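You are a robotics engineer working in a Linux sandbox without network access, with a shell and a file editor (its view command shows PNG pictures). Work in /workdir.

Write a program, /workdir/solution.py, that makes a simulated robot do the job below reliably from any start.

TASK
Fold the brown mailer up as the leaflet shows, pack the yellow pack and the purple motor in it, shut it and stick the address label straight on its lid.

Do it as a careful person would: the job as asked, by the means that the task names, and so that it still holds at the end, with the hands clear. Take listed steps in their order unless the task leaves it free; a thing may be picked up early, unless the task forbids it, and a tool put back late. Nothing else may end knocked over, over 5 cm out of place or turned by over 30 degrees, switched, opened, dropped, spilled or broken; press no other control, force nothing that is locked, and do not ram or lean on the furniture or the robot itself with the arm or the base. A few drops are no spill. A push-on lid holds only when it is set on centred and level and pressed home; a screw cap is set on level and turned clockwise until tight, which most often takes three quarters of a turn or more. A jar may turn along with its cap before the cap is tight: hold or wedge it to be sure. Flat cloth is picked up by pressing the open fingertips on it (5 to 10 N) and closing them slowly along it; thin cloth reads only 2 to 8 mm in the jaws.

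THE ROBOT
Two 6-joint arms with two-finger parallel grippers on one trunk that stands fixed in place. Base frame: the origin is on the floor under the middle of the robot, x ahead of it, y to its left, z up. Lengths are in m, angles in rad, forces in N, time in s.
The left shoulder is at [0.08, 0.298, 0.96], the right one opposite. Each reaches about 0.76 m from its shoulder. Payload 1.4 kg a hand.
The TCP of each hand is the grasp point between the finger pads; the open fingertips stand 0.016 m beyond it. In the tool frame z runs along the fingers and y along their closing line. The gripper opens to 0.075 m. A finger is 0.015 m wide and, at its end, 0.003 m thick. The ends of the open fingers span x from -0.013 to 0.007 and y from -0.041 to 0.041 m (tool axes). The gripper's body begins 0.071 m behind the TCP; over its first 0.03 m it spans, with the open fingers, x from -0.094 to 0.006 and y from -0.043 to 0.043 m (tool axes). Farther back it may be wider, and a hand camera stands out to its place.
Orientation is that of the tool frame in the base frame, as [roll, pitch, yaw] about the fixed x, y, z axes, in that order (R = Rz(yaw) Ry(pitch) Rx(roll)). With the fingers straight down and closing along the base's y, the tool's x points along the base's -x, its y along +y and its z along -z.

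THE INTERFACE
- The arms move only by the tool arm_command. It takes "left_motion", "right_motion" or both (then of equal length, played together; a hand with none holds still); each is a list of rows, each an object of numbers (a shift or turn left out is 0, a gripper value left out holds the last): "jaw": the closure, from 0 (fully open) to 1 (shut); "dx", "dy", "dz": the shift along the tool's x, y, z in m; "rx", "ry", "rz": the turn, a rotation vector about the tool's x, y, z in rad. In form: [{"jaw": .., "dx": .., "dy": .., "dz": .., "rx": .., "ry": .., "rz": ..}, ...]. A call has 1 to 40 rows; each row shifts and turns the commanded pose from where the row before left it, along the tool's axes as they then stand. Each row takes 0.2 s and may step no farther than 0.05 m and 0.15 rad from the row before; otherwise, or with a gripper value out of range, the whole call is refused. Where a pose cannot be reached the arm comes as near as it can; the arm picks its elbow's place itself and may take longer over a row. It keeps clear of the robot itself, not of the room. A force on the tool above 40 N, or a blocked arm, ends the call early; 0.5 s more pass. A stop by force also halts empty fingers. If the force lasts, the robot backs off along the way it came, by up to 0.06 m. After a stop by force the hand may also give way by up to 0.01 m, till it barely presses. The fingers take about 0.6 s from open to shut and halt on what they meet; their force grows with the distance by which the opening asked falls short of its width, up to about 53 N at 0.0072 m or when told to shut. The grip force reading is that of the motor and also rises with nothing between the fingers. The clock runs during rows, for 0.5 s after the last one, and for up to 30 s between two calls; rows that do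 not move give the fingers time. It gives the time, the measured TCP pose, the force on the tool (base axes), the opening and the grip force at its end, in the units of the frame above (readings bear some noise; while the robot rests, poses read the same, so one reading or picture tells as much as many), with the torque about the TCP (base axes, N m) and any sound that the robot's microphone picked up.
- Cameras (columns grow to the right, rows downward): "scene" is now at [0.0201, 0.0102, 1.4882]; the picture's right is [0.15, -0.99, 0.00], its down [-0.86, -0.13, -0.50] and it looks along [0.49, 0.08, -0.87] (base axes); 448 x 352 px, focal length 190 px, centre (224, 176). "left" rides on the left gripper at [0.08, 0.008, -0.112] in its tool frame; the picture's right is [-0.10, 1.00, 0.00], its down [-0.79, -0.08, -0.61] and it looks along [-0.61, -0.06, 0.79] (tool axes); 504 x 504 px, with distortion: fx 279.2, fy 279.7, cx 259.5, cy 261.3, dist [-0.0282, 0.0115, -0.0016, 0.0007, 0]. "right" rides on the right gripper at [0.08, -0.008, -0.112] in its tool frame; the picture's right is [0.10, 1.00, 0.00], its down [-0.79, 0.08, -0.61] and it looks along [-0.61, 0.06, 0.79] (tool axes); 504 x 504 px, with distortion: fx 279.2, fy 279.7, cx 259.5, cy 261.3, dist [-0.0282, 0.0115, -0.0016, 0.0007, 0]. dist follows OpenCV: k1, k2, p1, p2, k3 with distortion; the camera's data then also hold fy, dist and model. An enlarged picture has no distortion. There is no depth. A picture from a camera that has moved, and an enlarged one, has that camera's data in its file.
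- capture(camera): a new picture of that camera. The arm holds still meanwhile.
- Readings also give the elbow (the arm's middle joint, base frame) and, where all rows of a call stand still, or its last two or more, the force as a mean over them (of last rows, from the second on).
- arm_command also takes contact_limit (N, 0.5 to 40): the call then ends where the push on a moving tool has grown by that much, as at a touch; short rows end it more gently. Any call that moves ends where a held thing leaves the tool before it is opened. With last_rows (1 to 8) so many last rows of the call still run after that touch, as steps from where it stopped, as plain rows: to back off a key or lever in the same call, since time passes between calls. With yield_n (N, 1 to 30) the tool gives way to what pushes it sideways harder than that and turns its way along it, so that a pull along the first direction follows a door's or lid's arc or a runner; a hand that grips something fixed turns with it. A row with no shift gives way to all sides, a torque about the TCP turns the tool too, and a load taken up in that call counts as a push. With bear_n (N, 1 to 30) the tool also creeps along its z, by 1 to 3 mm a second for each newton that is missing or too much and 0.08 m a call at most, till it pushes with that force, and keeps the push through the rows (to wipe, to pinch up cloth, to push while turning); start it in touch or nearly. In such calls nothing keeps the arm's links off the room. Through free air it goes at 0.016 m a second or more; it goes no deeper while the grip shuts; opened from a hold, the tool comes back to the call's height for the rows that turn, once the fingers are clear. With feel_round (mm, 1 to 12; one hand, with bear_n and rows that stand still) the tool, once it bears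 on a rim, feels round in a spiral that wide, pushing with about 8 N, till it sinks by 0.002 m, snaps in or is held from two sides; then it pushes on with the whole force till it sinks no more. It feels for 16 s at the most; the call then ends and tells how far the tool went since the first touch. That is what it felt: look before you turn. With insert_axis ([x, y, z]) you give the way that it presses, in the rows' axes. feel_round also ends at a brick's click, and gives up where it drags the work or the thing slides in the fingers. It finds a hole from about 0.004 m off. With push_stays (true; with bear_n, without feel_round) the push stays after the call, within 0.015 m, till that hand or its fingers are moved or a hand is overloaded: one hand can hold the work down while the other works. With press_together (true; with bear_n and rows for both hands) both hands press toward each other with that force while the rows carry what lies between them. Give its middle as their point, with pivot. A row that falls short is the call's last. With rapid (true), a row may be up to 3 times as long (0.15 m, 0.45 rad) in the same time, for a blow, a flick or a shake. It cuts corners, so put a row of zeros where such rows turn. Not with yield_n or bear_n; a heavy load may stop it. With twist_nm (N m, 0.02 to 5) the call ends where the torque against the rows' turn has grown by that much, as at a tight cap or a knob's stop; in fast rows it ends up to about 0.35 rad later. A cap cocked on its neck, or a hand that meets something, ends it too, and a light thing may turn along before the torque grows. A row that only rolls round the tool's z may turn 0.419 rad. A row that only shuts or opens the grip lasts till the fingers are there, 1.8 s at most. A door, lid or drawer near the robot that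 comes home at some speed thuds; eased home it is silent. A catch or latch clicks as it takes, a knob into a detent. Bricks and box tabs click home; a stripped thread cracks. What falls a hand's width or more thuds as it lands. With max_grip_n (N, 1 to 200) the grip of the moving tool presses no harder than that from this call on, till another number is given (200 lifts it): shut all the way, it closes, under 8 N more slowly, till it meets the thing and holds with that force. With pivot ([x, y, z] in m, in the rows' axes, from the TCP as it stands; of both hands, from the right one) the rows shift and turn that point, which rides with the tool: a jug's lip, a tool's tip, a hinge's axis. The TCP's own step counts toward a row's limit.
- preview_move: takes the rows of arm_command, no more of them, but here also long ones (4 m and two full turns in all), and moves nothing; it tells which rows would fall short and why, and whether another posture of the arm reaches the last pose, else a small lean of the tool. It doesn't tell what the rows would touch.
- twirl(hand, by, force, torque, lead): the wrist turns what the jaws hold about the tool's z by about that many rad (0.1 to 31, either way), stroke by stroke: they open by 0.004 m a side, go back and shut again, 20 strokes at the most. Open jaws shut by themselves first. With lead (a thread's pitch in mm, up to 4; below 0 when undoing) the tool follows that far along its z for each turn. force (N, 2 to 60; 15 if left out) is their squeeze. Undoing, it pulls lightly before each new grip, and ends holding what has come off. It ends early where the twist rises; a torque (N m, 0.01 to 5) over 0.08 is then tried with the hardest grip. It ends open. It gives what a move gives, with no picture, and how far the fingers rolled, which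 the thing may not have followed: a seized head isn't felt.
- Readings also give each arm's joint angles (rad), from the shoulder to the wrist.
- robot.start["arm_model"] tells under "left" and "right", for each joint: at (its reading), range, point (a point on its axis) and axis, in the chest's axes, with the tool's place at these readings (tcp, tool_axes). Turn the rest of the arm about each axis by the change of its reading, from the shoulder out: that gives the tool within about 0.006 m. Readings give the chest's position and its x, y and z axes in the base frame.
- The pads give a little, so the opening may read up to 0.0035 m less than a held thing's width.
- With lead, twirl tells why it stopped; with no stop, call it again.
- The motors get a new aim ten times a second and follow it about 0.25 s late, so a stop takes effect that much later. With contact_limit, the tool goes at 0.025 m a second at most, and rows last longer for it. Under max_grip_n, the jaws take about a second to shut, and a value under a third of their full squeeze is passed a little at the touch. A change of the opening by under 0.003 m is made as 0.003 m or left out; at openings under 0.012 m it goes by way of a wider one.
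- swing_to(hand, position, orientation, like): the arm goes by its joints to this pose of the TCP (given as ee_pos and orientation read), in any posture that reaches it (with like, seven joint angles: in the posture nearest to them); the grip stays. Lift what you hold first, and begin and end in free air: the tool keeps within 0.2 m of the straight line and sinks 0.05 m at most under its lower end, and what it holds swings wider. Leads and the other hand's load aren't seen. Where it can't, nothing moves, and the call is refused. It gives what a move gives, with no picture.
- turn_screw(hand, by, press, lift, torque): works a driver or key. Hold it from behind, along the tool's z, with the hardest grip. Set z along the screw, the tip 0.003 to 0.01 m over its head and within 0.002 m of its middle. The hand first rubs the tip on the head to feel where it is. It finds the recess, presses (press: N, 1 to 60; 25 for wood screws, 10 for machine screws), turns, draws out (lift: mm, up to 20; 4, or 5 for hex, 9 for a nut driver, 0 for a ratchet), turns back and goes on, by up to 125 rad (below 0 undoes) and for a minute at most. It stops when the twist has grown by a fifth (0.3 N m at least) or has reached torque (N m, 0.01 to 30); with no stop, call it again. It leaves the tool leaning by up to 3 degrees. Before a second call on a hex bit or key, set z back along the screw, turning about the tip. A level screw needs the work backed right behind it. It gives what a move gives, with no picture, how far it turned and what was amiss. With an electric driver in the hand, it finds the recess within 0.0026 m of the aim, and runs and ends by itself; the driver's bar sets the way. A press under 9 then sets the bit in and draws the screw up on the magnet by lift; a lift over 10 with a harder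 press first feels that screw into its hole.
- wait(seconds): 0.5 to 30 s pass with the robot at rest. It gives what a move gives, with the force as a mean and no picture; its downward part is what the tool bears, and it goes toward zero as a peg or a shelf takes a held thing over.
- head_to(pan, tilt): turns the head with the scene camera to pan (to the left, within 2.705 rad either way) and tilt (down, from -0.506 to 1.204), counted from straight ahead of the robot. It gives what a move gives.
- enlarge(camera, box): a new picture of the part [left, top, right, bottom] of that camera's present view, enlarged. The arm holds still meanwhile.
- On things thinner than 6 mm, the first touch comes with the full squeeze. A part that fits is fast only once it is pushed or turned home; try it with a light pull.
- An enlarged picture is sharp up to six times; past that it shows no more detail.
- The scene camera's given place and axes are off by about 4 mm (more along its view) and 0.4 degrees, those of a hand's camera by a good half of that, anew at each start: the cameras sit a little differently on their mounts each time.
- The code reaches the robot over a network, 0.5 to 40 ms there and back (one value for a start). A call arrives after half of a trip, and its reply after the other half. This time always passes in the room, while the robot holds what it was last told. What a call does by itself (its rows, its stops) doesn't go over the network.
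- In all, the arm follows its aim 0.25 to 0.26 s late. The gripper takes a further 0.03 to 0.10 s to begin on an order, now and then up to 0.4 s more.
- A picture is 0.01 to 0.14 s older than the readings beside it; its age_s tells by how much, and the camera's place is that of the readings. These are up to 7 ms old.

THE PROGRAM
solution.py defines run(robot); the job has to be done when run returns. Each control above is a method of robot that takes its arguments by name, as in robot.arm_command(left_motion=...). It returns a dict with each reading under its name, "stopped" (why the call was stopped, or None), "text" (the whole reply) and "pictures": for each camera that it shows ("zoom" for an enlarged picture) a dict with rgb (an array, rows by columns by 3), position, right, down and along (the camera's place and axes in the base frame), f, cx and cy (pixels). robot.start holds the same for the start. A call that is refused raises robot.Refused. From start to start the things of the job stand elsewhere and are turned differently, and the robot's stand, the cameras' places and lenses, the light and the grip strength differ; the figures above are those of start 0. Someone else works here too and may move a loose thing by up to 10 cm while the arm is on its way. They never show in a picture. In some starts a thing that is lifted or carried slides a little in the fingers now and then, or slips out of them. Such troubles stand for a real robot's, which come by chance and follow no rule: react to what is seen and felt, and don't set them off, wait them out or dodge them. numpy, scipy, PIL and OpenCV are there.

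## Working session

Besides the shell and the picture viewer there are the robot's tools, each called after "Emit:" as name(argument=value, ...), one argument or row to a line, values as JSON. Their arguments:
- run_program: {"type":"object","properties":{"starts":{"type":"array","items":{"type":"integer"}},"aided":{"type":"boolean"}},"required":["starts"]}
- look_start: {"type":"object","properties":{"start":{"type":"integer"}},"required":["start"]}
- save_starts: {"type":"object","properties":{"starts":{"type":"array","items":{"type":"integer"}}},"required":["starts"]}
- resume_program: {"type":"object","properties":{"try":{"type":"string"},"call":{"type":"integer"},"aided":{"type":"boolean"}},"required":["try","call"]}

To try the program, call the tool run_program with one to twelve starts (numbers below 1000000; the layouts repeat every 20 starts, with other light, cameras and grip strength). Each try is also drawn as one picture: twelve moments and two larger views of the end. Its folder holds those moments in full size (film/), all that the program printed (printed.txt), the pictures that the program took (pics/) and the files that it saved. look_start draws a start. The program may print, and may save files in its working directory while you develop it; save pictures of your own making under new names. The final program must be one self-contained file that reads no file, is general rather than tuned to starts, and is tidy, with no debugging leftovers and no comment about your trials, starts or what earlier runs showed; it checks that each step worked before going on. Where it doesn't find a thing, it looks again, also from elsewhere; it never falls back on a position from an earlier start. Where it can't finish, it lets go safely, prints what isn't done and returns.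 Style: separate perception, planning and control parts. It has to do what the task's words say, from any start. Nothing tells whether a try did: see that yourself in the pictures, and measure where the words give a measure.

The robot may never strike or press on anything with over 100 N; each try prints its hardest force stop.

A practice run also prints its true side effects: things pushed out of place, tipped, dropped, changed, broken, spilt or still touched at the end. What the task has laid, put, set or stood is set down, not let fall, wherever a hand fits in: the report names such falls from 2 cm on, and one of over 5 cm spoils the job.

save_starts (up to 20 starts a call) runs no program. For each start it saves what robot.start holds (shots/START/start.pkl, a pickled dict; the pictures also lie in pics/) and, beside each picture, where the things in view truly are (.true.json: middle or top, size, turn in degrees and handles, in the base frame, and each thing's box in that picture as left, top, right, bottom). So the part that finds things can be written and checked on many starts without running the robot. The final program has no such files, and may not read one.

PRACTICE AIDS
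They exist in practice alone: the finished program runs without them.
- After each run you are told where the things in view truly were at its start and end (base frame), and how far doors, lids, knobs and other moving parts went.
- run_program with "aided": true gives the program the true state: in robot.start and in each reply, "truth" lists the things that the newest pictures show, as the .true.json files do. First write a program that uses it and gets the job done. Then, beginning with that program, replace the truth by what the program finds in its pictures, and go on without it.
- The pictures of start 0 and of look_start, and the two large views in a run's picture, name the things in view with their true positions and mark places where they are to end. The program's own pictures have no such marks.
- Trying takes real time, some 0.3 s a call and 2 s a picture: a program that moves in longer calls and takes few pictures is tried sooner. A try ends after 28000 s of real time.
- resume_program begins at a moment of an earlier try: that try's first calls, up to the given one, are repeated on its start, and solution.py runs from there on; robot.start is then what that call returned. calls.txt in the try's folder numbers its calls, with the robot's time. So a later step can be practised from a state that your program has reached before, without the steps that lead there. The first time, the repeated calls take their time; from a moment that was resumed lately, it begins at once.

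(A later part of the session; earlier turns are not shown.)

```bash
cd /workdir && cat src/d_see.py src/c_box.py
```

```text
# ======================================================================================
# Perception: pictures
# ======================================================================================
class View:
    """A picture, the pose of its camera, and maps of what its pixels look like."""

    def __init__(self, picture):
        turn = np.column_stack([picture[axis] for axis in ("right", "down", "along")])
        self.T = pose(picture["position"], Rotation.from_matrix(turn).as_matrix())
        self.focal = np.array([picture["f"], picture.get("fy", picture["f"])])
        self.centre, self.distortion = np.array([picture["cx"], picture["cy"]]) - 0.5, picture.get("dist")
        self.rgb = cv2.GaussianBlur(picture["rgb"].astype(np.float32), (0, 0), 0.6)
        self.size = np.array(self.rgb.shape[1::-1])
        r, g, b = cv2.split(self.rgb)
        self.light = np.log(cv2.morphologyEx(r, cv2.MORPH_OPEN, np.ones((3, 3))) + 15)
        total = r + g + b + 30
        self.yellow = cv2.morphologyEx(np.uint8((1.5 * g - b - 0.5 * r > 0.11 * total) & (r > g)), cv2.MORPH_OPEN, np.ones((3, 3))) > 0
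        self.purple = (0.8 * r + 0.2 * b - g > 0.022 * total) & (b - g > 0.05 * total)
        self.white = (np.minimum(r, b) > 0.8 * self.rgb.max(-1)) & (g > 1.35 * np.median(g))
        self.card = np.clip(8 * (2 * r - g - b) / total, -1, 1) * ~(self.yellow | self.purple)      # -1 on the board
        self.green = (self.card < -0.8) & (g > 1.04 * b)

    def pixels(self, P):
        P = apply(inv(self.T), P)
        x, y = np.moveaxis(P[..., :2] / np.maximum(P[..., 2:], 0.01), -1, 0)
        if self.distortion is not None:
            k1, k2, p1, p2, _ = self.distortion
            r = np.minimum(x * x + y * y, 4)
            gain = 1 + k1 * r + k2 * r * r + 2 * (p1 * y + p2 * x)
            x, y = x * gain + p2 * r, y * gain + p1 * r
        return np.stack([x, y], -1) * self.focal + self.centre

    def shows(self, pixels, margin=3):
        return ((pixels > margin) & (pixels < self.size - 1 - margin)).all(-1)

    def on_level(self, pixels, z):
        """Where the rays of these pixels meet a level plane."""
        ray = turned(self.T[:3, :3], vec(*np.moveaxis((pixels - self.centre) / self.focal, -1, 0), 1))
        return self.T[:3, 3] + ray * (z - self.T[2, 3]) / ray[..., 2:]


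def paint(shape, polygons):
    """An image in which convex polygons are filled with their numbers, from one on."""
    image = np.zeros(shape, np.uint8)
    for number, corners in enumerate(polygons, 1):
        cv2.fillConvexPoly(image, cv2.convexHull(np.int32(corners * 8)), number, cv2.LINE_8, 3)
    return image


def sample(image, pixels):
    flat = np.float32(pixels).reshape(-1, pixels.shape[-2], 2)
    return cv2.remap(image, flat, None, cv2.INTER_LINEAR, borderMode=cv2.BORDER_REPLICATE).reshape(pixels.shape[:-1])


# ======================================================================================
# Perception: the mailer's pose and fold angles
# ======================================================================================
FOLDS = list(HINGES)[1:]


def edge_samples(gap=0.008):
    """Points along the panels' edges: their panel, place and outward way, and whether the card is cut or creased there."""
    found = []
    for k, name in enumerate(HINGES):
        outline = OUTLINES[name]
        for a, b in zip(outline, np.roll(outline, -1, 0)):
            count, out = int(np.linalg.norm(b - a) / gap), unit([b[1] - a[1], a[0] - b[0]])
            for p in a + np.outer((np.arange(count) + 0.5) / max(count, 1), b - a):
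                cut = all(beyond(OUTLINES[other], p) > 0.001 for other in HINGES if other != name)
                found.append((k, [*p, 0], [*out * np.sign(out @ (p - outline.mean(0))), 0], cut))
    return map(np.array, zip(*found))


EDGE_PANEL, EDGE_POINT, EDGE_OUT, EDGE_CUT = edge_samples()
PANEL_CORNERS = {name: np.c_[outline, np.zeros(len(outline))] for name, outline in OUTLINES.items()}


class Outline:
    """How a view would show the mailer, for a stack of poses and of fold angles."""

    def __init__(self, view, box, angles):
        self.view, poses = view, {"base": box}
        for name, angle in zip(FOLDS, angles.T):
            poses[name] = poses[HINGES[name][0]] @ fold(name, angle)
        self.poses = list(poses.values())

    def _carried(self, shift):
        P = EDGE_POINT + shift
        return np.concatenate([apply(T, P[EDGE_PANEL == k]) for k, T in enumerate(self.poses)], 1)

    def trace(self):
        """Of each edge point: its pixel, the outward way there, half the width of the card's rim, and whether it shows."""
        view, P = self.view, self._carried(0)
        self.middle = view.pixels(P)
        along, out, up = (view.pixels(self._carried(shift * CARD / 2)) - self.middle for shift in (np.cross(Z, EDGE_OUT), EDGE_OUT, Z))
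        across = along[..., ::-1] * (1, -1) / (np.linalg.norm(along, axis=-1, keepdims=True) + 1e-9)
        self.out = across * np.sign(dot(across, out))[..., None]
        self.length, self.shown = np.linalg.norm(along, axis=-1) * 0.016 / CARD, view.shows(self.middle)
        near = np.zeros(P.shape[:2])
        for k, (name, T) in enumerate(zip(HINGES, self.poses)):
            into = inv(T)
            eye, Q = apply(into, view.T[:3, 3])[:, None], apply(into, P)
            near[:, EDGE_PANEL == k] = np.sign(eye[..., 2])
            behind = np.nonzero((Q[..., 2] * np.sign(eye[..., 2]) < -0.001) & self.shown)
            eye, Q = eye[behind[0], 0], Q[behind]
            self.shown[behind] = beyond(OUTLINES[name], Q + (eye - Q) * Q[:, 2:] / (Q - eye)[:, 2:]) > 0.001
        self.face = near * dot(up, self.out)
        return self

    def evidence(self, offset=0.0):
        """How much the picture looks like the card's edge at an offset from each point: against the board, and at all."""
        def fall(image, at, span):
            ends = [sample(image, self.middle + (offset + at + step)[..., None] * self.out) for step in (-span, span)]
            return ends[0] - ends[1], np.minimum(ends[0], -ends[1])

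        view, rim = self.view, np.abs(self.face)
        on_board = np.clip(2 * fall(view.card, rim, 3)[1], 0, 1) * np.maximum(fall(view.card, rim, 1.2)[0], 0) / 2
        down, up = fall(view.light, self.face, 1.2)[0], -fall(view.light, rim, 1.2)[0]
        step = np.maximum(np.maximum(down, 0) + np.maximum(up, 0) - 0.04, 0)
        return on_board * self.shown, step / (step + 0.2) * self.shown

    def covered(self):
        """For each candidate: the card that it covers, less the board, and how well its panels part light from shade."""
        view, found = self.view, []
        corners = [apply(T, PANEL_CORNERS[name]) for name, T in zip(HINGES, self.poses)]
        depth = np.array([np.linalg.norm(P.mean(1) - view.T[:3, 3], axis=1) for P in corners]).T
        card, light = (cv2.resize(image, None, fx=0.5, fy=0.5, interpolation=cv2.INTER_AREA) for image in (view.card, view.light))
        on_card = np.flatnonzero(card > 0.5)
        light = light.take(on_card) - light.take(on_card).mean()
        for polygons, order in zip(zip(*[view.pixels(P) / 2 - 0.25 for P in corners]), np.argsort(-depth)):
            drawn = paint(card.shape, [polygons[k] for k in order])
            panel = drawn.take(on_card)
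            found.append(cv2.mean(card, drawn)[0] * cv2.countNonZero(drawn) + 0.5 * (np.bincount(panel, light) ** 2 / (np.bincount(panel) + 20)).sum())
        return 4 * np.array(found)

    def score(self):
        """Adds the edges that each candidate meets; those that fall on one another count as one."""
        on_board, at_all = self.trace().evidence()
        weight, crowd = self.length * self.shown * np.where(EDGE_CUT, 1, 0.3), []
        for cells, w in zip(np.int32(np.clip(self.middle, 0, self.view.size - 1) / 2), weight):
            image = np.zeros(self.view.size // 2, np.float32)
            np.add.at(image, tuple(cells.T), w.astype(np.float32))
            crowd.append(cv2.GaussianBlur(image, (7, 7), 1.5)[tuple(cells.T)] * 1.8)
        return self.covered() + 4 * dot(weight / np.maximum(crowd, 1), 0.5 * on_board + at_all - 0.35 * EDGE_CUT)


def fit_edges(view, placed, spread, reaches):
    """Values, each about as small as its spread, at which the edges of the placed mailer meet those in the picture.

    Also gives how far, in pixels, each edge point that shows against the board is left off."""
    x, steps = np.zeros(len(spread)), np.vstack([0 * spread, np.diag(spread * 1e-3)])
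    for reach in reaches:
        outline, offsets = Outline(view, *placed(x[None])).trace(), np.arange(-reach, reach + 0.1, 0.5)[:, None]
        on_board, at_all = outline.evidence(offsets)
        strength = on_board + 0.5 * at_all * EDGE_CUT * (reach < 6)
        peak = np.clip((strength * np.exp(-0.7 * (offsets / reach) ** 2)).argmax(0), 1, len(offsets) - 2)
        every = np.arange(len(peak))
        a, b, c = (strength[peak + k, every] for k in (-1, 0, 1))
        off = offsets[peak, 0] + 0.25 * (c - a) / (2 * b - a - c + 1e-6) * (b >= np.maximum(a, c))
        trust = np.where((b > 0.2) & (b >= np.maximum(a, c)), b * b, 0)
        moved = view.pixels(Outline(view, *placed(x + steps))._carried(0))
        slope, change = dot(moved[1:] - moved[0], outline.out).T * 1e3, np.zeros(len(x))
        for scale in (1, 0.5, 0.25, 0.25):
            weight = trust / (1 + ((off - slope @ change) / (scale * reach)) ** 2) / (0.6 * reach) ** 2
            change = np.linalg.solve(slope.T * weight @ slope + np.eye(len(x)), slope.T * weight @ off - x / spread)
        x = x + change * spread
    return x, np.where((on_board[peak, every] > 0.3) & (trust > 0), off - slope @ change, np.nan)


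# The mailer's state: the place of its back crease (x, y), its yaw, how far its base is tipped, and its fold angles.
STATE = ["x", "y", "yaw", "tip"] + FOLDS
SIDE_PARTS = ("outer", "top", "inner")
TIPPINGS = [(tip, back) for back in range(0, 61, 3) for tip in (0, back)]      # it lies on its base or on its lid
SIDE_SHAPES = [(0, 0, 0), (25, 0, 5), (45, 10, 10), (48, 35, 20), (51, 52, 62), (70, 60, 70), (90, 70, 108), (90, 90, 90)]


def state_of(scene):
    tip = np.degrees(np.arcsin(-scene.box[2, 1]))
    return np.r_[apply(scene.box, BACK_CREASE)[:2], np.degrees(yaw_of(scene.box)), tip, [scene.angles[name] for name in FOLDS]]


def mailer_at(states, floor):
    x, y, yaw, tip = states.T[:4]
    return pose(vec(x, y, floor), rot(vec(0, 0, rad(yaw))) @ rot(vec(-rad(tip), 0, 0))) @ pose(-BACK_CREASE), states[:, 4:]


def mailer_mask(view, scene, names=HINGES):
    return paint(view.card.shape, [view.pixels(apply(scene.panel(name), PANEL_CORNERS[name])) for name in names]) > 0


def varied(state, names, values):
    """The state as it is, and with each of these values for the named parts."""
    states = np.tile(state, (len(values) + 1, 1))
    states[1:, [STATE.index(name) for name in names]] = np.reshape(values, (len(values), -1))
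    return states


def centred(view, states, floor):
    """The best of these states of the mailer, once each has its middle on that of the card in the picture."""
    def middle(image):
        return view.on_level(np.argwhere(image[::3, ::3])[:, ::-1] * 3, floor)[:, :2].mean(0)

    if (view.card > 0.8).sum() < 1000:
        raise Trouble("the mailer is not in sight")
    for _ in range(2):
        poses = Outline(view, *mailer_at(states, floor)).poses
        shapes = zip(*[view.pixels(apply(T, PANEL_CORNERS[name])) for name, T in zip(HINGES, poses)])
        states[:, :2] += middle(view.card > 0.8) - np.array([middle(paint(view.card.shape, shape)) for shape in shapes])
    return states[np.argmax(Outline(view, *mailer_at(states, floor)).covered())]


def fit_blank(view, placed, spread, reach):
    """As fit_edges for the flat blank, which has to show well."""
    x, off = fit_edges(view, lambda x: (placed(x), np.zeros((len(x), len(FOLDS)))), spread, np.r_[np.geomspace(reach, 2, 7).round(), 2])
    if np.isfinite(off).sum() < 45 or np.nanmedian(np.abs(off)) > 0.4:
        raise Trouble("the flat mailer does not show well")
    return x


def follow_mailer(view, scene, doubt):
    """The scene as the picture shows it, and how well it does. The doubt tells, for each part of the state, how far
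    from the given scene it may well be."""
    expected, doubt = state_of(scene), np.array([doubt[name] for name in STATE])
    loose = [name for name, d in zip(STATE, doubt) if d > 2]

    def merit(states, score=Outline.score):
        return score(Outline(view, *mailer_at(states, scene.floor))) - 150 * np.log1p(((states - expected) / doubt) ** 2).sum(1)

    def best(state, names, values, score=Outline.score):
        states = varied(state, names, values)
        return states[np.argmax(merit(states, score))]

    def placed(state, size):
        for k in 2 * (0, 1, 2):
            state = best(state, [STATE[k]], state[k] + np.arange(-7, 8) * size * (0.02, 0.02, 7)[k], Outline.covered)
        return state

    def folded(state):
        if "tip" in loose:
            state = best(state, ("tip", "back"), TIPPINGS)
        for name in sorted(set(loose) & set(FOLDS), key=STATE.index):
            if "outer" in name:
                state = best(state, [part + name[-1] for part in SIDE_PARTS], SIDE_SHAPES)
            near = state[STATE.index(name)] + np.arange(-20, 21, 4)
            state = best(state, [name], near if name[:-1] in SIDE_PARTS else np.arange(-40 if "ear" in name else -20, 125, 3 if name in ("back", "lid") else 5))
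        return state

    def refined(state, reaches=(5, 3, 2)):
        spread = np.minimum(doubt, np.r_[0.005, 0.005, 3, 3, [4] * len(FOLDS)])
        return state + fit_edges(view, lambda x: mailer_at(state + x, scene.floor), spread, reaches)[0]

    choices = [varied(expected, ["yaw"], expected[2] + np.arange(-40, 41, 10)), varied(expected, ("tip", "back"), TIPPINGS)]
    moved = [centred(view, states, scene.floor) for states in choices[:1 + ("tip" in loose)]]
    found = [refined(state) for state in (expected, folded(expected), *[placed(state, 0.2) for state in (expected, *moved)])]
    state = found[np.argmax(merit(np.array(found)))]
    for _ in range(2):
        state = folded(state)
        found += [refined(state), refined(placed(state, 0.15))]
        state = found[-2 + np.argmax(merit(np.array(found[-2:])))]
    states = refined(found[np.argmax(merit(np.array(found)))], (3, 2))[None]
    box, angles = mailer_at(states, scene.floor)
    return scene.but(box[0], **dict(zip(FOLDS, angles[0]))), merit(states)[0]


# ======================================================================================
# Perception: the board, the goods and the label
# ======================================================================================
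def block(low, high):
    return np.array(np.meshgrid(*zip(low, high))).reshape(3, -1).T


SIZES = {"pack": np.array([0.056, 0.04, 0.026]), "motor": np.array([0.072, 0.066, 0.036]), "feeder": np.array([0.12, 0.142, 0.076])}
MOTOR_BODY = np.array([(0.023 * cos(a) - 0.013, 0.023 * sin(a), z) for a in range(0, 360, 20) for z in (-0.018, 0.002)])
MOTOR_PLUG = block((0.01, -0.013, -0.012), (0.028, 0.013, 0))
LABEL = block((-0.03, -0.04, 0), (0.03, 0.04, 0))
LABEL_ON_FEEDER = pose([0, -0.031, 0.037])
FEEDER_BODY = block((-0.06, -0.016, -0.075), (0.06, 0.102, 0))


def blobs(mask, least):
    """The pixels of each patch of a mask that is large enough, the largest first."""
    _, numbers, stats, _ = cv2.connectedComponentsWithStats(np.uint8(mask))
    return [np.argwhere(numbers == k)[:, ::-1] for k in np.argsort(-stats[:, 4]) if k and stats[k, 4] >= least]


def closed(mask, size):
    return cv2.morphologyEx(np.uint8(mask), cv2.MORPH_CLOSE, cv2.getStructuringElement(cv2.MORPH_ELLIPSE, (int(size) | 1,) * 2)) > 0


def find_board(view, z):
    """The corners of the green board, or None."""
    found = blobs(cv2.morphologyEx(np.uint8(view.green), cv2.MORPH_OPEN, np.ones((5, 5))), 2000)
    if not found:
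        return None
    P = view.on_level(np.vstack([pixels for pixels in found if len(pixels) > 0.2 * len(found[0])]), z)
    return np.c_[cv2.boxPoints(cv2.minAreaRect(np.float32(P[:, :2]))), [z] * 4]


def fit_shape(view, parts, middle, yaws):
    """The level pose at which the parts of a thing, each corners and a map of the pixels that speak for them, fit best,
    and how well (up to 1). The search starts with the first part at this middle."""
    def poses(values):
        return pose(vec(*values.T[:2], middle[2]), rot(vec(0, 0, rad(values[:, 2])))) @ pose(-parts[0][0].mean(0))

    def tally(T):
        masks = [(paint(image.shape, [view.pixels(apply(T, corners))]), image) for corners, image in parts]
        return np.sum([np.array([cv2.mean(image, mask)[0], 1]) * cv2.countNonZero(mask) for mask, image in masks], 0)

    def best(values):
        score = np.array([tally(T)[0] for T in poses(values)])
        return values[np.argmax(score)]

    found = best(np.array([(*middle[:2], yaw) for yaw in yaws]))
    for step in np.vstack([np.diag([0.002, 0.002, 5]) * size for size in (1, 0.5, 0.25, 0.15)]):
        found = best(found + np.outer([0, -1, 1, -2, 2, -3, 3], step))
    T = poses(found[None])[0]
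    score, area = tally(T)
    return T, score / max(area, 1)


def find_item(view, name, scene):
    """The pose of the pack or the motor on the board or in the mailer, or None."""
    per_metre = view.focal[0] / (view.T[2, 3] - scene.floor)
    colour = (view.yellow if name == "pack" else view.purple) & view.bench & ~view.hidden
    pixels = np.argwhere(colour)[:, ::-1]
    _, _, _, densest = cv2.minMaxLoc(cv2.blur(np.float32(colour), (int(0.04 * per_metre),) * 2))
    places = view.on_level(np.vstack([densest, pixels]), scene.floor)
    pixels = pixels[np.linalg.norm(places[1:] - places[0], axis=1) < 0.06]
    if len(pixels) < ((0.02 if name == "pack" else 0.009) * per_metre) ** 2:
        return None
    corners = block(-SIZES[name] / 2, SIZES[name] / 2) if name == "pack" else MOTOR_BODY
    middle = view.on_level((pixels.min(0) + pixels.max(0)) / 2, scene.floor + (SIZES[name][2] - CARD) / 2 + corners[:, 2].mean())
    middle = middle + CARD * Z * (scene.off_mailer(middle[None])[0] < 0)
    before = [part for part, T in scene.raised.items() if apply(inv(T), middle)[2] * apply(inv(T), view.T[:3, 3])[2] < 0]
    against = np.float32(np.abs(view.card) > 0.7) * ~mailer_mask(view, scene, before)
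    body = paint(colour.shape, [pixels]) > 0
    parts = [(corners, np.where(body, 1, -against))]
    if name == "motor":
        parts.append((MOTOR_PLUG, np.where(view.white & ~body, 1, -against)))
    T, fit = fit_shape(view, parts, middle, range(0, 360, 10))
    return T if fit > 0.3 else None


def find_label(view, z, over, on_feeder=True):
    """The pose of the label, which lies at this height over an area, or None."""
    per_metre = view.focal[0] / (view.T[2, 3] - z)
    white = closed(view.white, 0.012 * per_metre)
    parts = [(LABEL, np.float32(2 * white - 1))]
    if on_feeder:
        parts.append((FEEDER_BODY, np.float32(np.where(view.green, -0.3, 0.3) * ~white)))
    middles = [view.on_level(pixels.mean(0), z) for pixels in blobs(white, (0.035 * per_metre) ** 2)]
    found = [fit_shape(view, parts, middle, range(0, 360, 15)) for middle in middles if beyond(over[:, :2], middle) < 0.02]
    T, fit = max(found, key=lambda pair: pair[1], default=(None, 0))
    return T if fit > 0.2 else None


# ======================================================================================
# The mailer: its panels, in the frame of its base (x to the right, y to the lid, z up)
# ======================================================================================
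CARD = 0.003
BACK_CREASE = np.array([0, 0.0515, 0])
HINGES = {"base": None, "front": ("base", (0, -0.0515, 0), -X), "back": ("base", (0, 0.0515, 0), X),
          "lid": ("back", (0, 0.1165, 0), X), "tuck": ("lid", (0, 0.216, 0), X)}


def both_halves(half):
    return np.array(half + [(-u, v) for u, v in half[::-1]])


OUTLINES = {"base": both_halves([(0.083, -0.0515), (0.083, 0.0515)]),
            "front": both_halves([(0.080, -0.1165), (0.080, -0.0515)]),
            "back": both_halves([(0.080, 0.0515), (0.080, 0.1165)]),
            "lid": both_halves([(0.0724, 0.1165), (0.0724, 0.216)]),
            "tuck": both_halves([(0.068, 0.216), (0.067, 0.255), (0.062, 0.269), (0.050, 0.275)])}
EAR = np.array([(0.080, 0.0545), (0.1272, 0.0545), (0.1272, 0.099), (0.103, 0.1135), (0.080, 0.1135)])
for side, tag in ((-1, "L"), (1, "R")):
    for name, parent, crease, outline in (
            ("front_ear", "front", 0.080, EAR * (1, -1)), ("back_ear", "back", 0.080, EAR),
            ("outer", "base", 0.083, [(0.083, -0.053), (0.148, -0.053), (0.148, 0.053), (0.083, 0.053)]),
            ("top", "outer" + tag, 0.148, [(0.148, -0.049), (0.155, -0.049), (0.155, 0.049), (0.148, 0.049)]),
            ("inner", "top" + tag, 0.155, [(0.155, -0.049), (0.2182, -0.0455), (0.2182, 0.0455), (0.155, 0.049)]),
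            ("wing", "lid", 0.0724, [(0.0724, 0.118), (0.095, 0.124), (0.115, 0.140), (0.128, 0.162), (0.128, 0.19),
                                     (0.0724, 0.209)])):
        HINGES[name + tag] = (parent, (side * crease, 0, 0), -side * Y)
        OUTLINES[name + tag] = np.array(outline) * (side, 1)


def fold(name, angle):
    _, point, axis = HINGES[name]
    return turn_about(np.array(point), np.multiply.outer(rad(angle), axis))


def panel_pose(name, angles):
    """Carries points of the flat blank to where they lie on this panel at these fold angles (degrees)."""
    if name == "base":
        return np.eye(4)
    return panel_pose(HINGES[name][0], angles) @ fold(name, angles[name])


def beyond(outline, P):
    """How far points lie outside a convex outline; inside it, less than zero."""
    edge = np.roll(outline, -1, 0) - outline
    normal = np.c_[edge[:, 1], -edge[:, 0]] / np.linalg.norm(edge, axis=1)[:, None]
    normal *= np.sign(dot(normal, outline - outline.mean(0)))[:, None]
    return np.max([P[..., 0] * x + P[..., 1] * y - level for (x, y), level in zip(normal, dot(normal, outline))], 0)


def spread_over(outline, gap=0.009):
    """Points along the rim of a panel and over its face."""
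    rim = [np.linspace(a, b, int(np.linalg.norm(b - a) / gap) + 1, endpoint=False)
           for a, b in zip(outline, np.roll(outline, -1, 0))]
    grid = np.stack(np.meshgrid(*[np.arange(a, b, 1.6 * gap) for a, b in zip(outline.min(0), outline.max(0))]), -1)
    P = np.vstack(rim + [grid[beyond(outline, grid) < -0.006]])
    return np.c_[P, np.zeros(len(P))]


PANEL_POINTS = {name: spread_over(outline) for name, outline in OUTLINES.items()}
```

```bash
cd /workdir && cat src/h_ctrl.py src/g_moves.py; cat devjob.py
```

```text
# ======================================================================================
# Control: moving the hands
# ======================================================================================
class Hands:
    """Turns ways into the robot's rows, allowing for the arms' errors and softness."""

    def __init__(self, robot, arms):
        self.robot, self.arms, self.reading = robot, arms, robot.start
        self.commanded, self.way, self.bias, self.sounds, self.unsure = {}, {}, {}, [], set()
        for hand in HANDS:
            self.way[hand], self.bias[hand] = Way(self.pose(hand), self.opening(hand)), np.zeros(3)
            self.take_as_it_stands(hand)

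    def call(self, control, **arguments):
        try:
            reply = getattr(self.robot, control)(**arguments)
        except self.robot.Refused as refusal:
            raise Trouble(str(refusal)) from refusal
        if "left_ee_pos" in reply:
            self.reading = reply
        return reply

    def joints(self, hand):
        return np.array(self.reading[hand + "_joint angles"])[JOINTS]

    def opening(self, hand):
        return float(self.reading[hand + "_opening"])

    def holds_something(self, hand):
        return self.opening(hand) > self.way[hand].opening + 0.012

    def pose(self, hand):
        arm, q, w = self.arms[hand], self.joints(hand), self.way.get(hand)
        return arm.true_pose(q - JOINT_FLEX * arm.torques(q, w.force, w.point) if w else q)

    def limb(self, hand):
        return Limb(self.arms[hand], self.joints(hand)[None], self.opening(hand))

    def miss(self, hand):
        """From where the tool's working point should be to where it is."""
        w = self.way[hand]
        return apply(self.pose(hand), w.point) - apply(w.T, w.point)

    def pose_as_read(self, hand):
        return pose(self.reading[hand + "_ee_pos"], Rotation.from_euler("xyz", self.reading[hand + "_orientation"]).as_matrix())

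    def take_as_it_stands(self, hand):
        self.commanded[hand] = self.pose_as_read(hand)
        self.unsure.add(hand)

    def _row(self, hand, poses, q, opening):
        """The row that leads from the last of these poses toward joint angles; adds the pose that it leads to."""
        step = twist_of(inv(poses[-1]) @ self.arms[hand].chain(q)[0])
        step *= min(1, 0.049 / (np.linalg.norm(step[:3]) + 1e-9), 0.148 / (np.linalg.norm(step[3:]) + 1e-9))
        poses.append(poses[-1] @ twist(step))
        return dict(zip(("dx", "dy", "dz", "rx", "ry", "rz"), step.tolist()),
                    jaw=float(np.clip(1 - opening / FULL_OPENING, 0, 1)))

    def _play(self, aims, carrying=False, **options):
        """Plays each hand's aims, which are joint angles and an opening. The robot also ends a call where a row falls
        a little short, or where card slides between the fingers as a lost load would; then the rest is played on."""
        count, done, stop = max(map(len, aims.values())), 0, None
        for _ in range(count // 40 + 14):
            poses = {hand: [self.commanded[hand]] for hand in aims}
            reply = self.call("arm_command", **options, **{
                hand + "_motion": [self._row(hand, poses[hand], *own[min(k, len(own) - 1)]) for k in range(done, min(done + 40, count))]
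                for hand, own in aims.items()})
            self.sounds += re.findall(r"click|thud", reply["text"])
            short = re.findall(r"(left|right) hand out of reach.*?row (\d+).*?short by ([\d.]+) m and ([\d.]+) rad", reply["text"])
            played = min([int(row) for _, row, _, _ in short], default=min(40, count - done))
            self.commanded.update({hand: own[played] for hand, own in poses.items()})
            if reply["stopped"]:
                stop = reply["stopped"]
                for hand in HANDS:
                    self.take_as_it_stands(hand)
                if carrying or "left the tool" not in stop:
                    break
                played, count = max(int(re.search(r"row (\d+)", reply["text"])[1]) - 1, 0), count + 1
            elif short:
                stop = "a pose is out of reach"
                if not all([self._fell_short(hand, *poses[hand][played - 1:played + 1], float(shift), float(turn)) for hand, _, shift, turn in short]):
                    break
            done += played
            if done >= count:
                return
        self.way.update({hand: Way(self.pose(hand), self.way[hand].opening) for hand in aims})
        raise Trouble(stop)

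    def _fell_short(self, hand, before, aimed, shift, turn):
        """Reckons where a row that fell short by so much has left the command; tells whether that is near enough."""
        arm, q, w = self.arms[hand], self.joints(hand), self.way[hand]
        lag = twist_of(inv(aimed) @ arm.chain(q + arm.lead(q, w.force, w.point))[0])
        self.commanded[hand] = aimed @ twist(np.r_[shift * unit(lag[:3]), turn * unit(lag[3:])])
        self.unsure.add(hand)
        return shift < (0.022 if w.force.any() else 0.012) and turn < 0.1

    def make_sure(self, hand):
        """In free air: gives the robot the commanded pose outright, after a stop has left it known only roughly."""
        if hand in self.unsure:
            T = self.commanded[hand]
            self.call("swing_to", hand=hand, position=T[:3, 3].tolist(), like=list(self.reading[hand + "_joint angles"]),
                      orientation=Rotation.from_matrix(T[:3, :3]).as_euler("xyz").tolist())
            self.unsure.remove(hand)

    def follow(self, legs, **options):
        """Takes the hands through legs, each a way for every hand that moves and the length of a row."""
        last = dict(self.way)
        aims = {hand: [] for hand in HANDS if last[hand].force.any() or any(hand in ways for ways, _ in legs)}
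        for ways, step in legs:
            count = max(self._rows_needed(last[hand], w, step) for hand, w in ways.items())
            for hand in aims:
                arm, a, b = self.arms[hand], last[hand], ways.get(hand, last[hand])
                for share in np.arange(1, count + 1) / count:
                    q = arm.joints_for(shifted(blend(a.T, b.T, share, b.point), self.bias[hand]))
                    q = q + (1 - share) * arm.lead(q, a.force, a.point) + share * arm.lead(q, b.force, b.point)
                    if arm.slack(q) < -0.05:
                        raise Trouble(f"the {hand} hand cannot reach")
                    aims[hand].append((q, a.opening + share * (b.opening - a.opening)))
                last[hand] = b
        self.way = last
        self._play(aims, **options)

    def go(self, hand, *ways, step=0.02, **options):
        self.follow([({hand: w}, step) for w in ways], **options)

    def wait(self, seconds):
        self.call("wait", seconds=seconds)

    @staticmethod
    def _rows_needed(a, b, step):
        return int(np.ceil(max(0.5, np.linalg.norm(apply(a.T, b.point) - apply(b.T, b.point)) / step,
                               np.linalg.norm(a.T[:3, 3] - b.T[:3, 3]) / 0.035, np.linalg.norm(a.force - b.force) / 3,
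                               np.linalg.norm(rotvec(a.T[:3, :3].T @ b.T[:3, :3])) / 0.12,
                               abs(a.opening - b.opening) / 0.02) - 1e-6))

    def settle(self, hand, within=0.001):
        """In free air: aims past the way by what the joints' friction leaves."""
        for _ in range(3):
            miss = self.miss(hand)
            if np.linalg.norm(miss) < within or np.linalg.norm(self.bias[hand]) > 0.008:
                return
            self.bias[hand] = self.bias[hand] - np.clip(miss, -0.004, 0.004)
            self.go(hand, self.way[hand])

    def touch_down(self, hand):
        """While the fingers press on something level: takes its height to be as they feel it."""
        self.bias[hand] = np.clip(self.miss(hand)[2], -0.008, 0.004) * Z

    def _joint_path(self, hand, goal, scene, other, load):
        """Joint angles, a row apart, that take a hand to a way through free air."""
        arm = self.arms[hand]
        q, there = arm.solve(self.commanded[hand]), arm.joints_for(goal.T)
        vias = route(arm, scene, q, there, goal.opening, other, load) if arm.slack(there) > -0.04 else None
        if vias is None:
            return None
        path = []
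        for via in vias:
            T = arm.chain(np.linspace(q, via, 100))[0]
            steps = inv(T[:-1]) @ T[1:]
            rows = np.r_[0, np.cumsum(np.maximum(np.linalg.norm(steps[:, :3, 3], axis=1) / 0.047,
                                                 Rotation.from_matrix(steps[:, :3, :3]).magnitude() / 0.143))]
            shares = np.interp(np.linspace(0, rows[-1], int(rows[-1]) + 2), rows, np.linspace(0, 1, 100))[1:]
            path += [q + share * (via - q) for share in shares]
            q = via
        return np.array(path + [there])

    def travel(self, goals, scene, load=None):
        """Takes hands to their ways through free air: together where they keep apart, else one by one."""
        for order in (list(goals), list(goals)[::-1]):
            limbs, paths = {hand: self.limb(hand) for hand in HANDS}, {}
            for hand in order:
                paths[hand] = self._joint_path(hand, goals[hand], scene, limbs[other_than(hand)], load)
                if paths[hand] is None:
                    break
                limbs[hand] = Limb(self.arms[hand], paths[hand][-1:], goals[hand].opening)
            else:
                break
        else:
            raise NoRoom("no free route for the " + " and ".join(goals) + " hand")
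        delay = 0
        while len(order) == 2 and delay < len(paths[order[0]]):
            time = np.arange(max(len(paths[order[0]]), len(paths[order[1]]) + delay))
            a, b = (Limb(self.arms[hand], paths[hand][np.clip(time - late, 0, len(paths[hand]) - 1)], FULL_OPENING)
                    for hand, late in zip(order, (0, delay)))
            room = a.room_to_limb(b)
            if room.min() >= min(0.03, room[0] - 0.002, room[-1] - 0.002):
                break
            delay += 3
        aims = {hand: [(self.arms[hand].solve(self.commanded[hand]), self.way[hand].opening)] * late
                + [(q, goals[hand].opening) for q in paths[hand]] for hand, late in zip(order, (0, delay))}
        for hand in goals:
            self.way[hand], self.bias[hand] = goals[hand], np.zeros(3)
        self._play(aims, carrying=load is not None and any(map(self.holds_something, goals)))


# ======================================================================================
# Control: taking pictures
# ======================================================================================
class Eyes:
    """Takes pictures and gives them the true poses of their cameras."""

    def __init__(self, hands):
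        self.hands, self.mount, self.board = hands, np.eye(4), None
        self.whole = View(hands.robot.start["pictures"]["scene"])

    def turn_head(self, pan, tilt):
        self.hands.call("head_to", pan=pan, tilt=tilt)
        self.whole = View(self.hands.call("capture", camera="scene")["pictures"]["scene"])

    def zoom(self, P, margin):
        """An enlarged picture from the head that shows these points with a margin (m) round them."""
        size, pixels = self.whole.size, self.whole.pixels(np.vstack([P + margin * (X + Y), P - margin * (X + Y)]))
        half = np.clip((np.ptp(pixels, axis=0) / size).max(), 1 / 8, 1) * size / 2
        middle = np.clip((pixels.min(0) + pixels.max(0)) / 2, half, size - half)
        box = np.r_[middle - half, middle + half].round().astype(int).tolist()
        view = View(self.hands.call("enlarge", camera="scene", box=box)["pictures"]["zoom"])
        view.T = view.T @ self.mount
        return self._masked(view)

    def from_hand(self, hand):
        """A picture from a hand's camera, and that camera's pose on the tool as it is given."""
        view = View(self.hands.call("capture", camera=hand)["pictures"][hand])
        camera = inv(self.hands.pose_as_read(hand)) @ view.T
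        view.T = self.hands.pose(hand) @ self.hands.arms[hand].mount @ camera
        return self._masked(view), camera

    def _masked(self, view):
        """The table has the colour of card, so only what shows against the board counts; nor do the hands."""
        parts = [apply(self.hands.pose(hand), part) for hand in HANDS for part in hand_parts(self.hands.opening(hand))]
        ahead = [view.pixels(P) for P in parts if apply(inv(view.T), P)[:, 2].min() > 0.02]
        view.hidden = cv2.dilate(paint(view.card.shape, ahead), np.ones((9, 9))) > 0
        view.card *= ~view.hidden
        if self.board is not None:
            rim = np.linspace(self.board, np.roll(self.board, 1, 0), 30).reshape(-1, 3)
            view.card *= paint(view.card.shape, [view.pixels(rim)])
            view.bench = paint(view.card.shape, [view.pixels(rim + 0.1 * np.sign(rim - rim.mean(0)) * (0.4, 1, 0) + 0.02 * Z)]) > 0
        return view


# ======================================================================================
# Planning: the ways of the fingertips, in the frame of the mailer
# ======================================================================================
TIP_HALF_WIDTH = 0.007
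SET_SHARE = 0.56           # of the angle at which a crease is held for some seconds, it keeps this share
SHUT_FINGERS = np.array([p for s in np.arange(0, 0.081, 0.005) for p in finger_corners(0, s)]) - TIP
LID_AND_WINGS = both_halves([(0.126, 0.11), (0.126, 0.28)])
FRONT_AND_EARS = both_halves([(0.127, -0.1165), (0.127, -0.05)])
BLANK_BARS = both_halves([(0.218, -0.046), (0.218, 0.046)]), both_halves([(0.066, -0.1165), (0.066, 0.27)])
PUSHED_EDGES = np.array([[(side * u, v, 0), (side * out_u, out_v, 0)] for side in (-1, 1) for u, v, out_u, out_v in (
    (0.07, -0.1165, 0, -1), (0.1272, -0.085, 1, 0), (0.195, -0.047, 0, -1), (0.195, 0.047, 0, 1), (0.128, 0.176, 1, 0), (0.067, 0.245, 1, 0))])

# Of each item: where it is gripped, its widths there, the quarter turns between grips, the squeeze, points that the
# fingers keep off, the turn after which it looks the same, where it is set down in the mailer (u, v, yaw), the play in
# that yaw, and the span of u in which it may end.
ITEMS = {"pack": dict(grip=(0, 0, 0.004), widths=np.array([0.04, 0.056]), every=1, squeeze=9, spared=[(0, 0, -0.1)],
                        alike=180, seat=(0.02, 0.004, 90), turns=(0, 0), span=(0.026, 0.044)),
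         "motor": dict(grip=(0.019, 0, -0.007), widths=np.array([0.026, 0.026]), every=2, squeeze=30, alike=0,
                        spared=[(0.006, y, z) for y in (-0.014, 0.014) for z in (-0.01, 0.002)] + [(-0.026, 0, 0.018)],
                        seat=(-0.023, 0.004, -90), turns=(-180, 180), span=(-0.031, -0.008))}
LABEL_SEAT = pose([0.008, 0.001, 0.0665])


def tip_reach(R, direction, opening=0.0):
    """How far the fingertips stand out from their middle in a direction."""
    return TIP_HALF_WIDTH * np.abs(dot(R[..., 0], direction)) + (opening / 2 + FINGER_END) * np.abs(dot(R[..., 1], direction))


def pad(R, opening, direction):
    """The end of the pad that faces in this direction."""
    return vec(0, -np.sign(dot(R[..., 1], direction)) * opening / 2, TIP[2])


def straddling(box, u, v, heading, tilt, opening=0.06):
    """Both fingertips set on the flat card, apart, so that it can neither slide nor turn."""
    R = aim(heading, tilt, heading + 180)
    return way(box, vec(u, v, CARD / 2 + tip_reach(R, Z)), R, opening)


def scooping(scene, u, R, opening, squeeze, lift, depth):
    """A pad, with the axes R (base frame), against the front wall's free edge, which friction carries round the back crease."""
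    edge = apply(scene.panel("front"), vec(u, -0.1165, 0))
    along = unit(apply(scene.panel("front"), -0.1165 * Y) - apply(scene.box, BACK_CREASE))
    return way(np.eye(4), edge - CARD / 3 * Z, R, opening, pad(R, opening, np.cross(Z, scene.box[:3, 0])) - depth * Z,
               lift * np.cross(along, scene.box[:3, 0]) - squeeze * along)


def sweeping(frame, outline, u, v, R, push=0.0, parts=()):
    """Shut fingers with the axes R (base frame) against the outer face of a panel that lies at this frame.

    Of the parts of the panel, they should touch the first and stay off the others."""
    R = frame[:3, :3].T @ R
    P = vec(u, v, 0)[..., None, :] + SHUT_FINGERS @ np.swapaxes(R, -1, -2)
    reach = [(P[..., 2] - np.maximum(beyond(part, P), 0)).max(-1) for part in (outline, *parts)]
    w = way(frame, vec(u, v, -reach[0] - CARD / 2), R, force=vec(0, 0, push))
    w.room = 0.009 + 1.5 * (reach[1] - np.max(reach[2:], 0)) if parts else PLENTY
    return w


def lifting_lid(scene, u, v, R, push):
    """Shut fingers under the lid. They have no room where they cross its rim so steeply that they might miss it."""
    w = sweeping(scene.panel("lid"), LID_AND_WINGS, u, v, R, push)
    w.room = 0.085 + 0.11 * dot(R[..., 2], scene.panel("lid")[:3, 2])
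    return w


def sparing_wing(w, scene, tag):
    """A way that lifts the lid by a wing. It has no room where the wing's crease would give before the back wall's,
    unless the fingers lie so flat under the wing that it cannot slip off them."""
    T = inv(scene.panel("lid")) @ w.T
    P = apply(T, SHUT_FINGERS + TIP)
    first = np.argmax(P[..., 2] - 3 * np.maximum(beyond(OUTLINES["wing" + tag], P), 0), -1)
    touch = np.take_along_axis(P, first[..., None, None], -2)[..., 0, :]
    levers, flank = (abs(touch[..., 0]) - OUTLINES["lid"][0, 0]) / (touch[..., 1] - BACK_CREASE[1]), np.abs(touch - apply(T, TIP))
    w.room = np.minimum(w.room, np.maximum(0.16 * (0.42 - levers), 0.06 * (1 - np.arctan2(flank[..., 2], flank[..., 0]))))
    return w


def rectangle(u0, u1, v0, v1):
    return np.array([(u0, v0), (u1, v0), (u1, v1), (u0, v1)])


def with_one_finger(shut, opening, direction):
    """The way of shut fingers, made by the one of the open fingers that lies toward this direction."""
    point = pad(shut.T[..., :3, :3], opening, -direction)
    return Way(shut.T @ pose(TIP - point), opening, point, shut.force)


def pinching(frame, place, heading, flip, opening=0.0):
    """The jaws round a panel that lies at this frame, the fingers pointing along `heading` in its plane."""
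    z = vec(cos(heading), sin(heading), 0)
    y = (np.sign(flip) + 0 * heading)[..., None] * Z
    return way(frame, place, np.stack([np.cross(y, z), y, z], -1), opening)


def leaning(across, lean):
    """Tool axes with the jaws closing along u: the tips swung toward +u by `across`, and toward +v by `lean`."""
    return rot(vec(0, -rad(across), 0)) @ aim(90, lean, -90)


def between(first, last, share):
    return [a + share * (b - a) for a, b in zip(first, last)]
import pickle,time,os,glob,json,sys,traceback
np.set_printoptions(precision=4,suppress=True,linewidth=200)
deg=np.degrees
def cached_arms(n):
    st=pickle.load(open(f'/workdir/shots/{n}/start.pkl','rb')); A={h:Arm(st,h) for h in HANDS}
    return st,A
def from_truth(truth,S=None):
    S=Scene(np.eye(4),{},{},0.7505) if S is None else S.but()
    for t in truth or []:
        nm=t['name']
        if nm=='brown mailer': S.box=pose([t['centre'][0],t['centre'][1],0.7505],rot(Z*rad(t['yaw']))); S.tilt=t['tilt']; S.z=t['centre'][2]; S.box=pose(t['centre'],S.box[:3,:3]@rot(-X*rad(t['tilt']))) if t['tilt']>1 else S.box
        elif nm in('yellow pack','purple motor'): S.blocks[nm.split()[1]]=(pose(t['centre'],rot(Z*rad(t['yaw']))),np.array(t['size']))
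        elif nm=='address label' and 'feeder' not in S.blocks: S.blocks['feeder']=(pose([t['centre'][0]+0.031,t['centre'][1],0.787],rot(-Z*np.pi/2)),SIZES['feeder'])
        elif 'now' in t and nm.startswith('brown mailer'):
            w=nm.split()[2:]; sd={'left':'L','right':'R'}.get(w[0],''); n=' '.join(w[1:] if sd else w)
            S.angles[{'front wall':'front','back wall':'back','tuck flap':'tuck','outer wall':'outer','wall top':'top','inner wall':'inner','lid wing':'wing'}.get(n,n).replace(' ','_')+sd]=t['now']
    T={t['name'][13:]:t for t in truth or [] if 'pivot' in t and t['name'].startswith('brown mailer')}; B=inv(S.box)
    def axis_angle(part):
        for sd,sg in (('left',1),('right',-1)):
            if sd+' '+part in T: a=sg*B[:3,:3]@T[sd+' '+part]['axis']; return a
    a=axis_angle('back ear')
    if 'back wall' not in T and a is not None: S.angles['back']=deg(np.arctan2(a[2],a[1]))
    a=axis_angle('front ear')
    if 'front wall' not in T and a is not None: S.angles['front']=deg(np.arctan2(-a[2],a[1]))
    a=axis_angle('lid wing')
    if 'lid' not in T and a is not None: S.angles['lid']=(deg(np.arctan2(a[2],a[1]))-S.angles['back']+90)%360-90
    for sd,sg in (('left',-1),('right',1)):
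        tag=sd[0].upper()
        if sd+' outer wall' not in T and sd+' wall top' in T: p=apply(B,T[sd+' wall top']['pivot']); S.angles['outer'+tag]=deg(np.arctan2(p[2],sg*p[0]-0.083))
    return S
def true_state(truth):
    """state vector with nan for what the truth leaves out"""
    S=from_truth(truth,Scene(np.eye(4)*np.nan,dict.fromkeys(HINGES,np.nan),{},0.7505))
    w=[t for t in truth if 'lid wing' in t['name']]
    if w and np.isnan(S.angles['back']):
        B=inv(S.box); a=B[:3,:3]@w[0]['axis']*(1 if 'left' in w[0]['name'] else -1); p=apply(B,w[0]['pivot'])-BACK_CREASE-0.0497*unit(a); tot=deg(np.arctan2(a[2],a[1]))%360
        b=deg(np.arctan2(p[2],p[1])); tot-=360*(tot>300)
        if abs(b-tot)<4: p=apply(B,w[0]['pivot'])-BACK_CREASE; b=tot=deg(np.arctan2(p[2],p[1]))
        S.angles.update(back=b,lid=tot-b)
    return state_of(S)
def start_scene(n):
    S=None
    for f in glob.glob(f'/workdir/shots/{n}/pics/*.true.json'):
        d=json.load(open(f)); S=from_truth(d if isinstance(d,list) else d.get('things',d),S)
    f=S.blocks['feeder'][0][:3,3]; S.board=np.array([f[0]-0.031+0.072,f[1]+0.315,.7505])+np.array([[-.21,-.43,0],[.21,-.43,0],[.21,.43,0],[-.21,.43,0]])
    return S
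def fmt(d): return ' '.join('%s=%.3g'%kv for kv in d.items())
def log(*a):
    if 'DRY' in os.environ: print(*a)
    else:
        with open('log.txt','a') as f: print(*a,file=f)
_Hands=Hands
class Hands(_Hands):
    n=0; truth=None; unsure=set()
    def call(s,c,**a):
        r=_Hands.call(s,c,**a); s.n+=1; s.truth=r.get('truth',s.truth)
        odd=[l for l in r['text'].split('\n') if l and not l.startswith(('t:','left_','right_','chest','head','truth','stops so far','left joints allow','right joints allow'))]
        if odd and c in('arm_command','wait'): log('   TEXT',s.n,c,str(odd)[:250])
        if c in('enlarge','capture') and 'DRY' not in os.environ:
            p=dict(next(iter(r['pictures'].values()))); p['rgb']=cv2.imencode('.png',p['rgb'])[1]
            pickle.dump((p,{k:v for k,v in s.reading.items() if k not in('pictures','truth')},s.truth,a),open('p_%03d.pkl'%s.n,'wb'))
        return r
    def __getstate__(s): return {**{k:v for k,v in vars(s).items() if k!='robot'},'reading':{k:v for k,v in s.reading.items() if k!='pictures'}}
def load_pic(f):
    p,reading,truth,a=pickle.load(open(f,'rb')); p['rgb']=cv2.imdecode(p['rgb'],1); return p,reading,truth,a
Eyes.__getstate__=lambda s:{**vars(s),'whole':slim(s.whole)}
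def slim(v):
    w=View.__new__(View); vars(w).update({k:x for k,x in vars(v).items() if np.size(x)<100}); return w
_route=route
def route(*a,**k):
    t=time.process_time(); r=_route(*a,**k)
    if time.process_time()-t>1 or r is None: log('   route',a[0].hand,r and len(r),'%.1fs'%(time.process_time()-t))
    return r
def short(n): return n.replace('front_ear','fe').replace('back_ear','be')
def brief(x,t=None):
    o=['%.0f %.0f %.1f'%(x[0]*1e3,x[1]*1e3,x[2])]
    for k in range(3,len(STATE)):
        bad=t is not None and abs(x[k]-t[k])>(2.5 if STATE[k] in('back','front','lid') else 6)
        if abs(x[k])>4 or bad: o.append('%s=%.0f'%(short(STATE[k]),x[k])+('(!%.0f)'%t[k] if bad else ''))
    return ' '.join(o)
class Stop(BaseException): pass
_Job=Job
class Job(_Job):
    stop=staticmethod(lambda j,key:False); film=(); label_grip={}; W=np.eye(4); key=('',()); cpu=0
    def chosen(s,what,p,elsewhere):
        log('  plan',what,p.hand,fmt(p.values),'room %.0f cost %.0f'%(p.room*1e3,p.cost*1e3),'%.0fs'%(time.process_time()-s.cpu),'ELSEWHERE '+brief(state_of(s.scene.but(p.move@s.scene.box)))[:16] if elsewhere else ''); s.cpu=time.process_time(); return p
    def noticed(s,t): log('  TROUBLE',type(t).__name__,t)
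    def starting(s,key):
        s.key=key; s.cpu=time.process_time(); log('STEP',key[0],*key[1],'try',s.attempt,'call',s.hands.n,'t=%.0f'%s.hands.reading['t'])
        pickle.dump(s,open('mark_%03d_%.2f.pkl'%(s.hands.n,s.hands.reading['t']),'wb'))
        if Job.stop(s,key): raise Stop
    trace=()
    def perform(s,script):
        if s.key[0] in Job.trace:
            for st in script.stages[1:]:
                if st.step and st.pause is None and st.weighed and not st.free: st.pause=0
        _Job.perform(s,script)
    def truly(s):
        return true_state(s.hands.truth) if s.hands.truth else None
    def note(s,stage):
        h=s.hands; k=next((k for k,x in enumerate(s.script.stages) if x is stage),stage)
        if s.key[0] in Job.film: s.view_mailer()
        t=s.truly()
        log('    ',k,'c%d'%h.n,*['%s o%.0f e%s F%s'%(a[0],h.opening(a)*1e3,np.int32((h.miss(a)*1e3).round()).tolist(),np.int32(np.round(h.reading[a+'_wrist_force'])).tolist()) for a in s.script.ways],'|',brief(t) if t is not None else '')
    def things(s):
        S=from_truth(s.hands.truth); o=[]
        for n,(T,_) in s.scene.blocks.items():
            B=inv(s.scene.box) if s.scene.holds(n) else np.eye(4); o.append('%s%s %.0f %.0f %.0f'%(n,'IN'*int(s.scene.holds(n)),*(B@T)[:2,3]*1e3,deg(yaw_of(B@T))))
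            if n in S.blocks: e=(s.W@T-S.blocks[n][0])[:2,3]*1e3; o.append('(%.0f %.0f %.0f)'%(*e,(deg(yaw_of(s.W@T@inv(S.blocks[n][0])))+90)%(180 if n=='pack' else 360)-90))
        return ' '.join(o)
    def survey(s):
        _Job.survey(s)
        if s.hands.truth: s.W=from_truth(s.hands.truth).box@inv(s.scene.box)
    def calibrate(s,hand):
        ok=_Job.calibrate(s,hand); x=s.arms[hand].errors; log('cal',hand,ok,deg(x[:6]).round(1),(x[6:9]*1e3).round(),(x[12:15]*1e3).round()); return ok
    def view_mailer(s):
        v=_Job.view_mailer(s); s.seen=s.truly(); s.pic=s.hands.n; return v
    def look(s,worked=(),or_else=()):
        if 'DRY' not in os.environ: s.clear_view(); pickle.dump((s.scene,s.doubts(worked),*or_else),open('before_%03d.pkl'%(s.hands.n+1),'wb'))
        _Job.look(s,worked,or_else); t=s.seen; x=state_of(s.scene); e='' if t is None else (state_of(s.scene.but(s.W@s.scene.box))-t)[:3]*[1e3,1e3,1]
        log('  look p%d'%s.pic,brief(x,t),'ERR %s'%e.round() if len(e) and abs(e).max()>2.5 else '','|',s.things())
        if s.label is not None: L=inv(s.scene.box)@s.label; log('  label',(L[:3,3]*1e3).round(),'%.1f'%deg(yaw_of(L)))
    def find_closely(s,name): _Job.find_closely(s,name); log('  close p%d'%s.hands.n,s.things())
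    def check_unmoved(s):
        try: _Job.check_unmoved(s)
        finally:
            if s.bare>.005: log('  bare %.3f p%d'%(s.bare,s.hands.n))
    def confirm(s,*a):
        try: _Job.confirm(s,*a)
        finally: log('  confirm %.2f p%d'%(s.bare,s.hands.n))
    def __getstate__(s): return {**vars(s),'script':None}
Scene.__getstate__=lambda s:{k:v for k,v in vars(s).items() if k in('box','angles','blocks','floor','board')}
def dev_run(robot,first=None):
    j=None
    try:
        if robot.start['t']>0:
            js=[pickle.load(open(f,'rb')) for f in sorted(glob.glob('/workdir/runs/0[7-9][0-9]_*/mark_*.pkl')+glob.glob('/workdir/runs/1*/mark_*.pkl'),reverse=True) if -0.01<robot.start['t']-float(f.split('_')[-1][:-4])<12 and f>'/workdir/runs/076']
            j=min(js,key=lambda j:round(sum(np.abs(np.array(j.hands.reading[h+'_ee_pos'])-robot.start[h+'_ee_pos']).sum() for h in HANDS),3)); j.hands.robot=robot
            if first: first(j)
        else: j=Job(robot); j.prepare()
        j.work(); end='DONE'
    except Stop: end='STOP'
    except Trouble as e: end='GAVE UP %s'%e
    except Exception: log(traceback.format_exc()); end='EXC'
    log(end,j.key,'t=%.0f cpu=%.0f'%(j.hands.reading['t'],time.process_time())); print(end,j.key)
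```

Emit:
save_starts(
  starts=[8198,20001,20102,20203,20304,20405,20506,20607,20708,20809,20910,21011,21112,21213,21314,21415,21516,21617,21719,21820],
)

```text
shots/8198: start.pkl, pics/000_scene.true.json, pics/000_right.true.json, pics/000_left.true.json
shots/20001: start.pkl, pics/000_scene.true.json, pics/000_right.true.json, pics/000_left.true.json
shots/20102: start.pkl, pics/000_scene.true.json, pics/000_right.true.json, pics/000_left.true.json
shots/20203: start.pkl, pics/000_scene.true.json, pics/000_right.true.json, pics/000_left.true.json
shots/20304: start.pkl, pics/000_scene.true.json, pics/000_right.true.json, pics/000_left.true.json
shots/20405: start.pkl, pics/000_scene.true.json, pics/000_right.true.json, pics/000_left.true.json
shots/20506: start.pkl, pics/000_scene.true.json, pics/000_right.true.json, pics/000_left.true.json
shots/20607: start.pkl, pics/000_scene.true.json, pics/000_right.true.json, pics/000_left.true.json
shots/20708: start.pkl, pics/000_scene.true.json, pics/000_right.true.json, pics/000_left.true.json
shots/20809: start.pkl, pics/000_scene.true.json, pics/000_right.true.json, pics/000_left.true.json
shots/20910: start.pkl, pics/000_scene.true.json, pics/000_right.true.json, pics/000_left.true.json
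shots/21011: start.pkl, pics/000_scene.true.json, pics/000_right.true.json, pics/000_left.true.json
shots/21112: start.pkl, pics/000_scene.true.json, pics/000_right.true.json, pics/000_left.true.json
shots/21213: start.pkl, pics/000_scene.true.json, pics/000_right.true.json, pics/000_left.true.json
shots/21314: start.pkl, pics/000_scene.true.json, pics/000_right.true.json, pics/000_left.true.json
shots/21415: start.pkl, pics/000_scene.true.json, pics/000_right.true.json, pics/000_left.true.json
shots/21516: start.pkl, pics/000_scene.true.json, pics/000_right.true.json, pics/000_left.true.json
shots/21617: start.pkl, pics/000_scene.true.json, pics/000_right.true.json, pics/000_left.true.json
shots/21719: start.pkl, pics/000_scene.true.json, pics/000_right.true.json, pics/000_left.true.json
shots/21820: start.pkl, pics/000_scene.true.json, pics/000_right.true.json, pics/000_left.true.json
```

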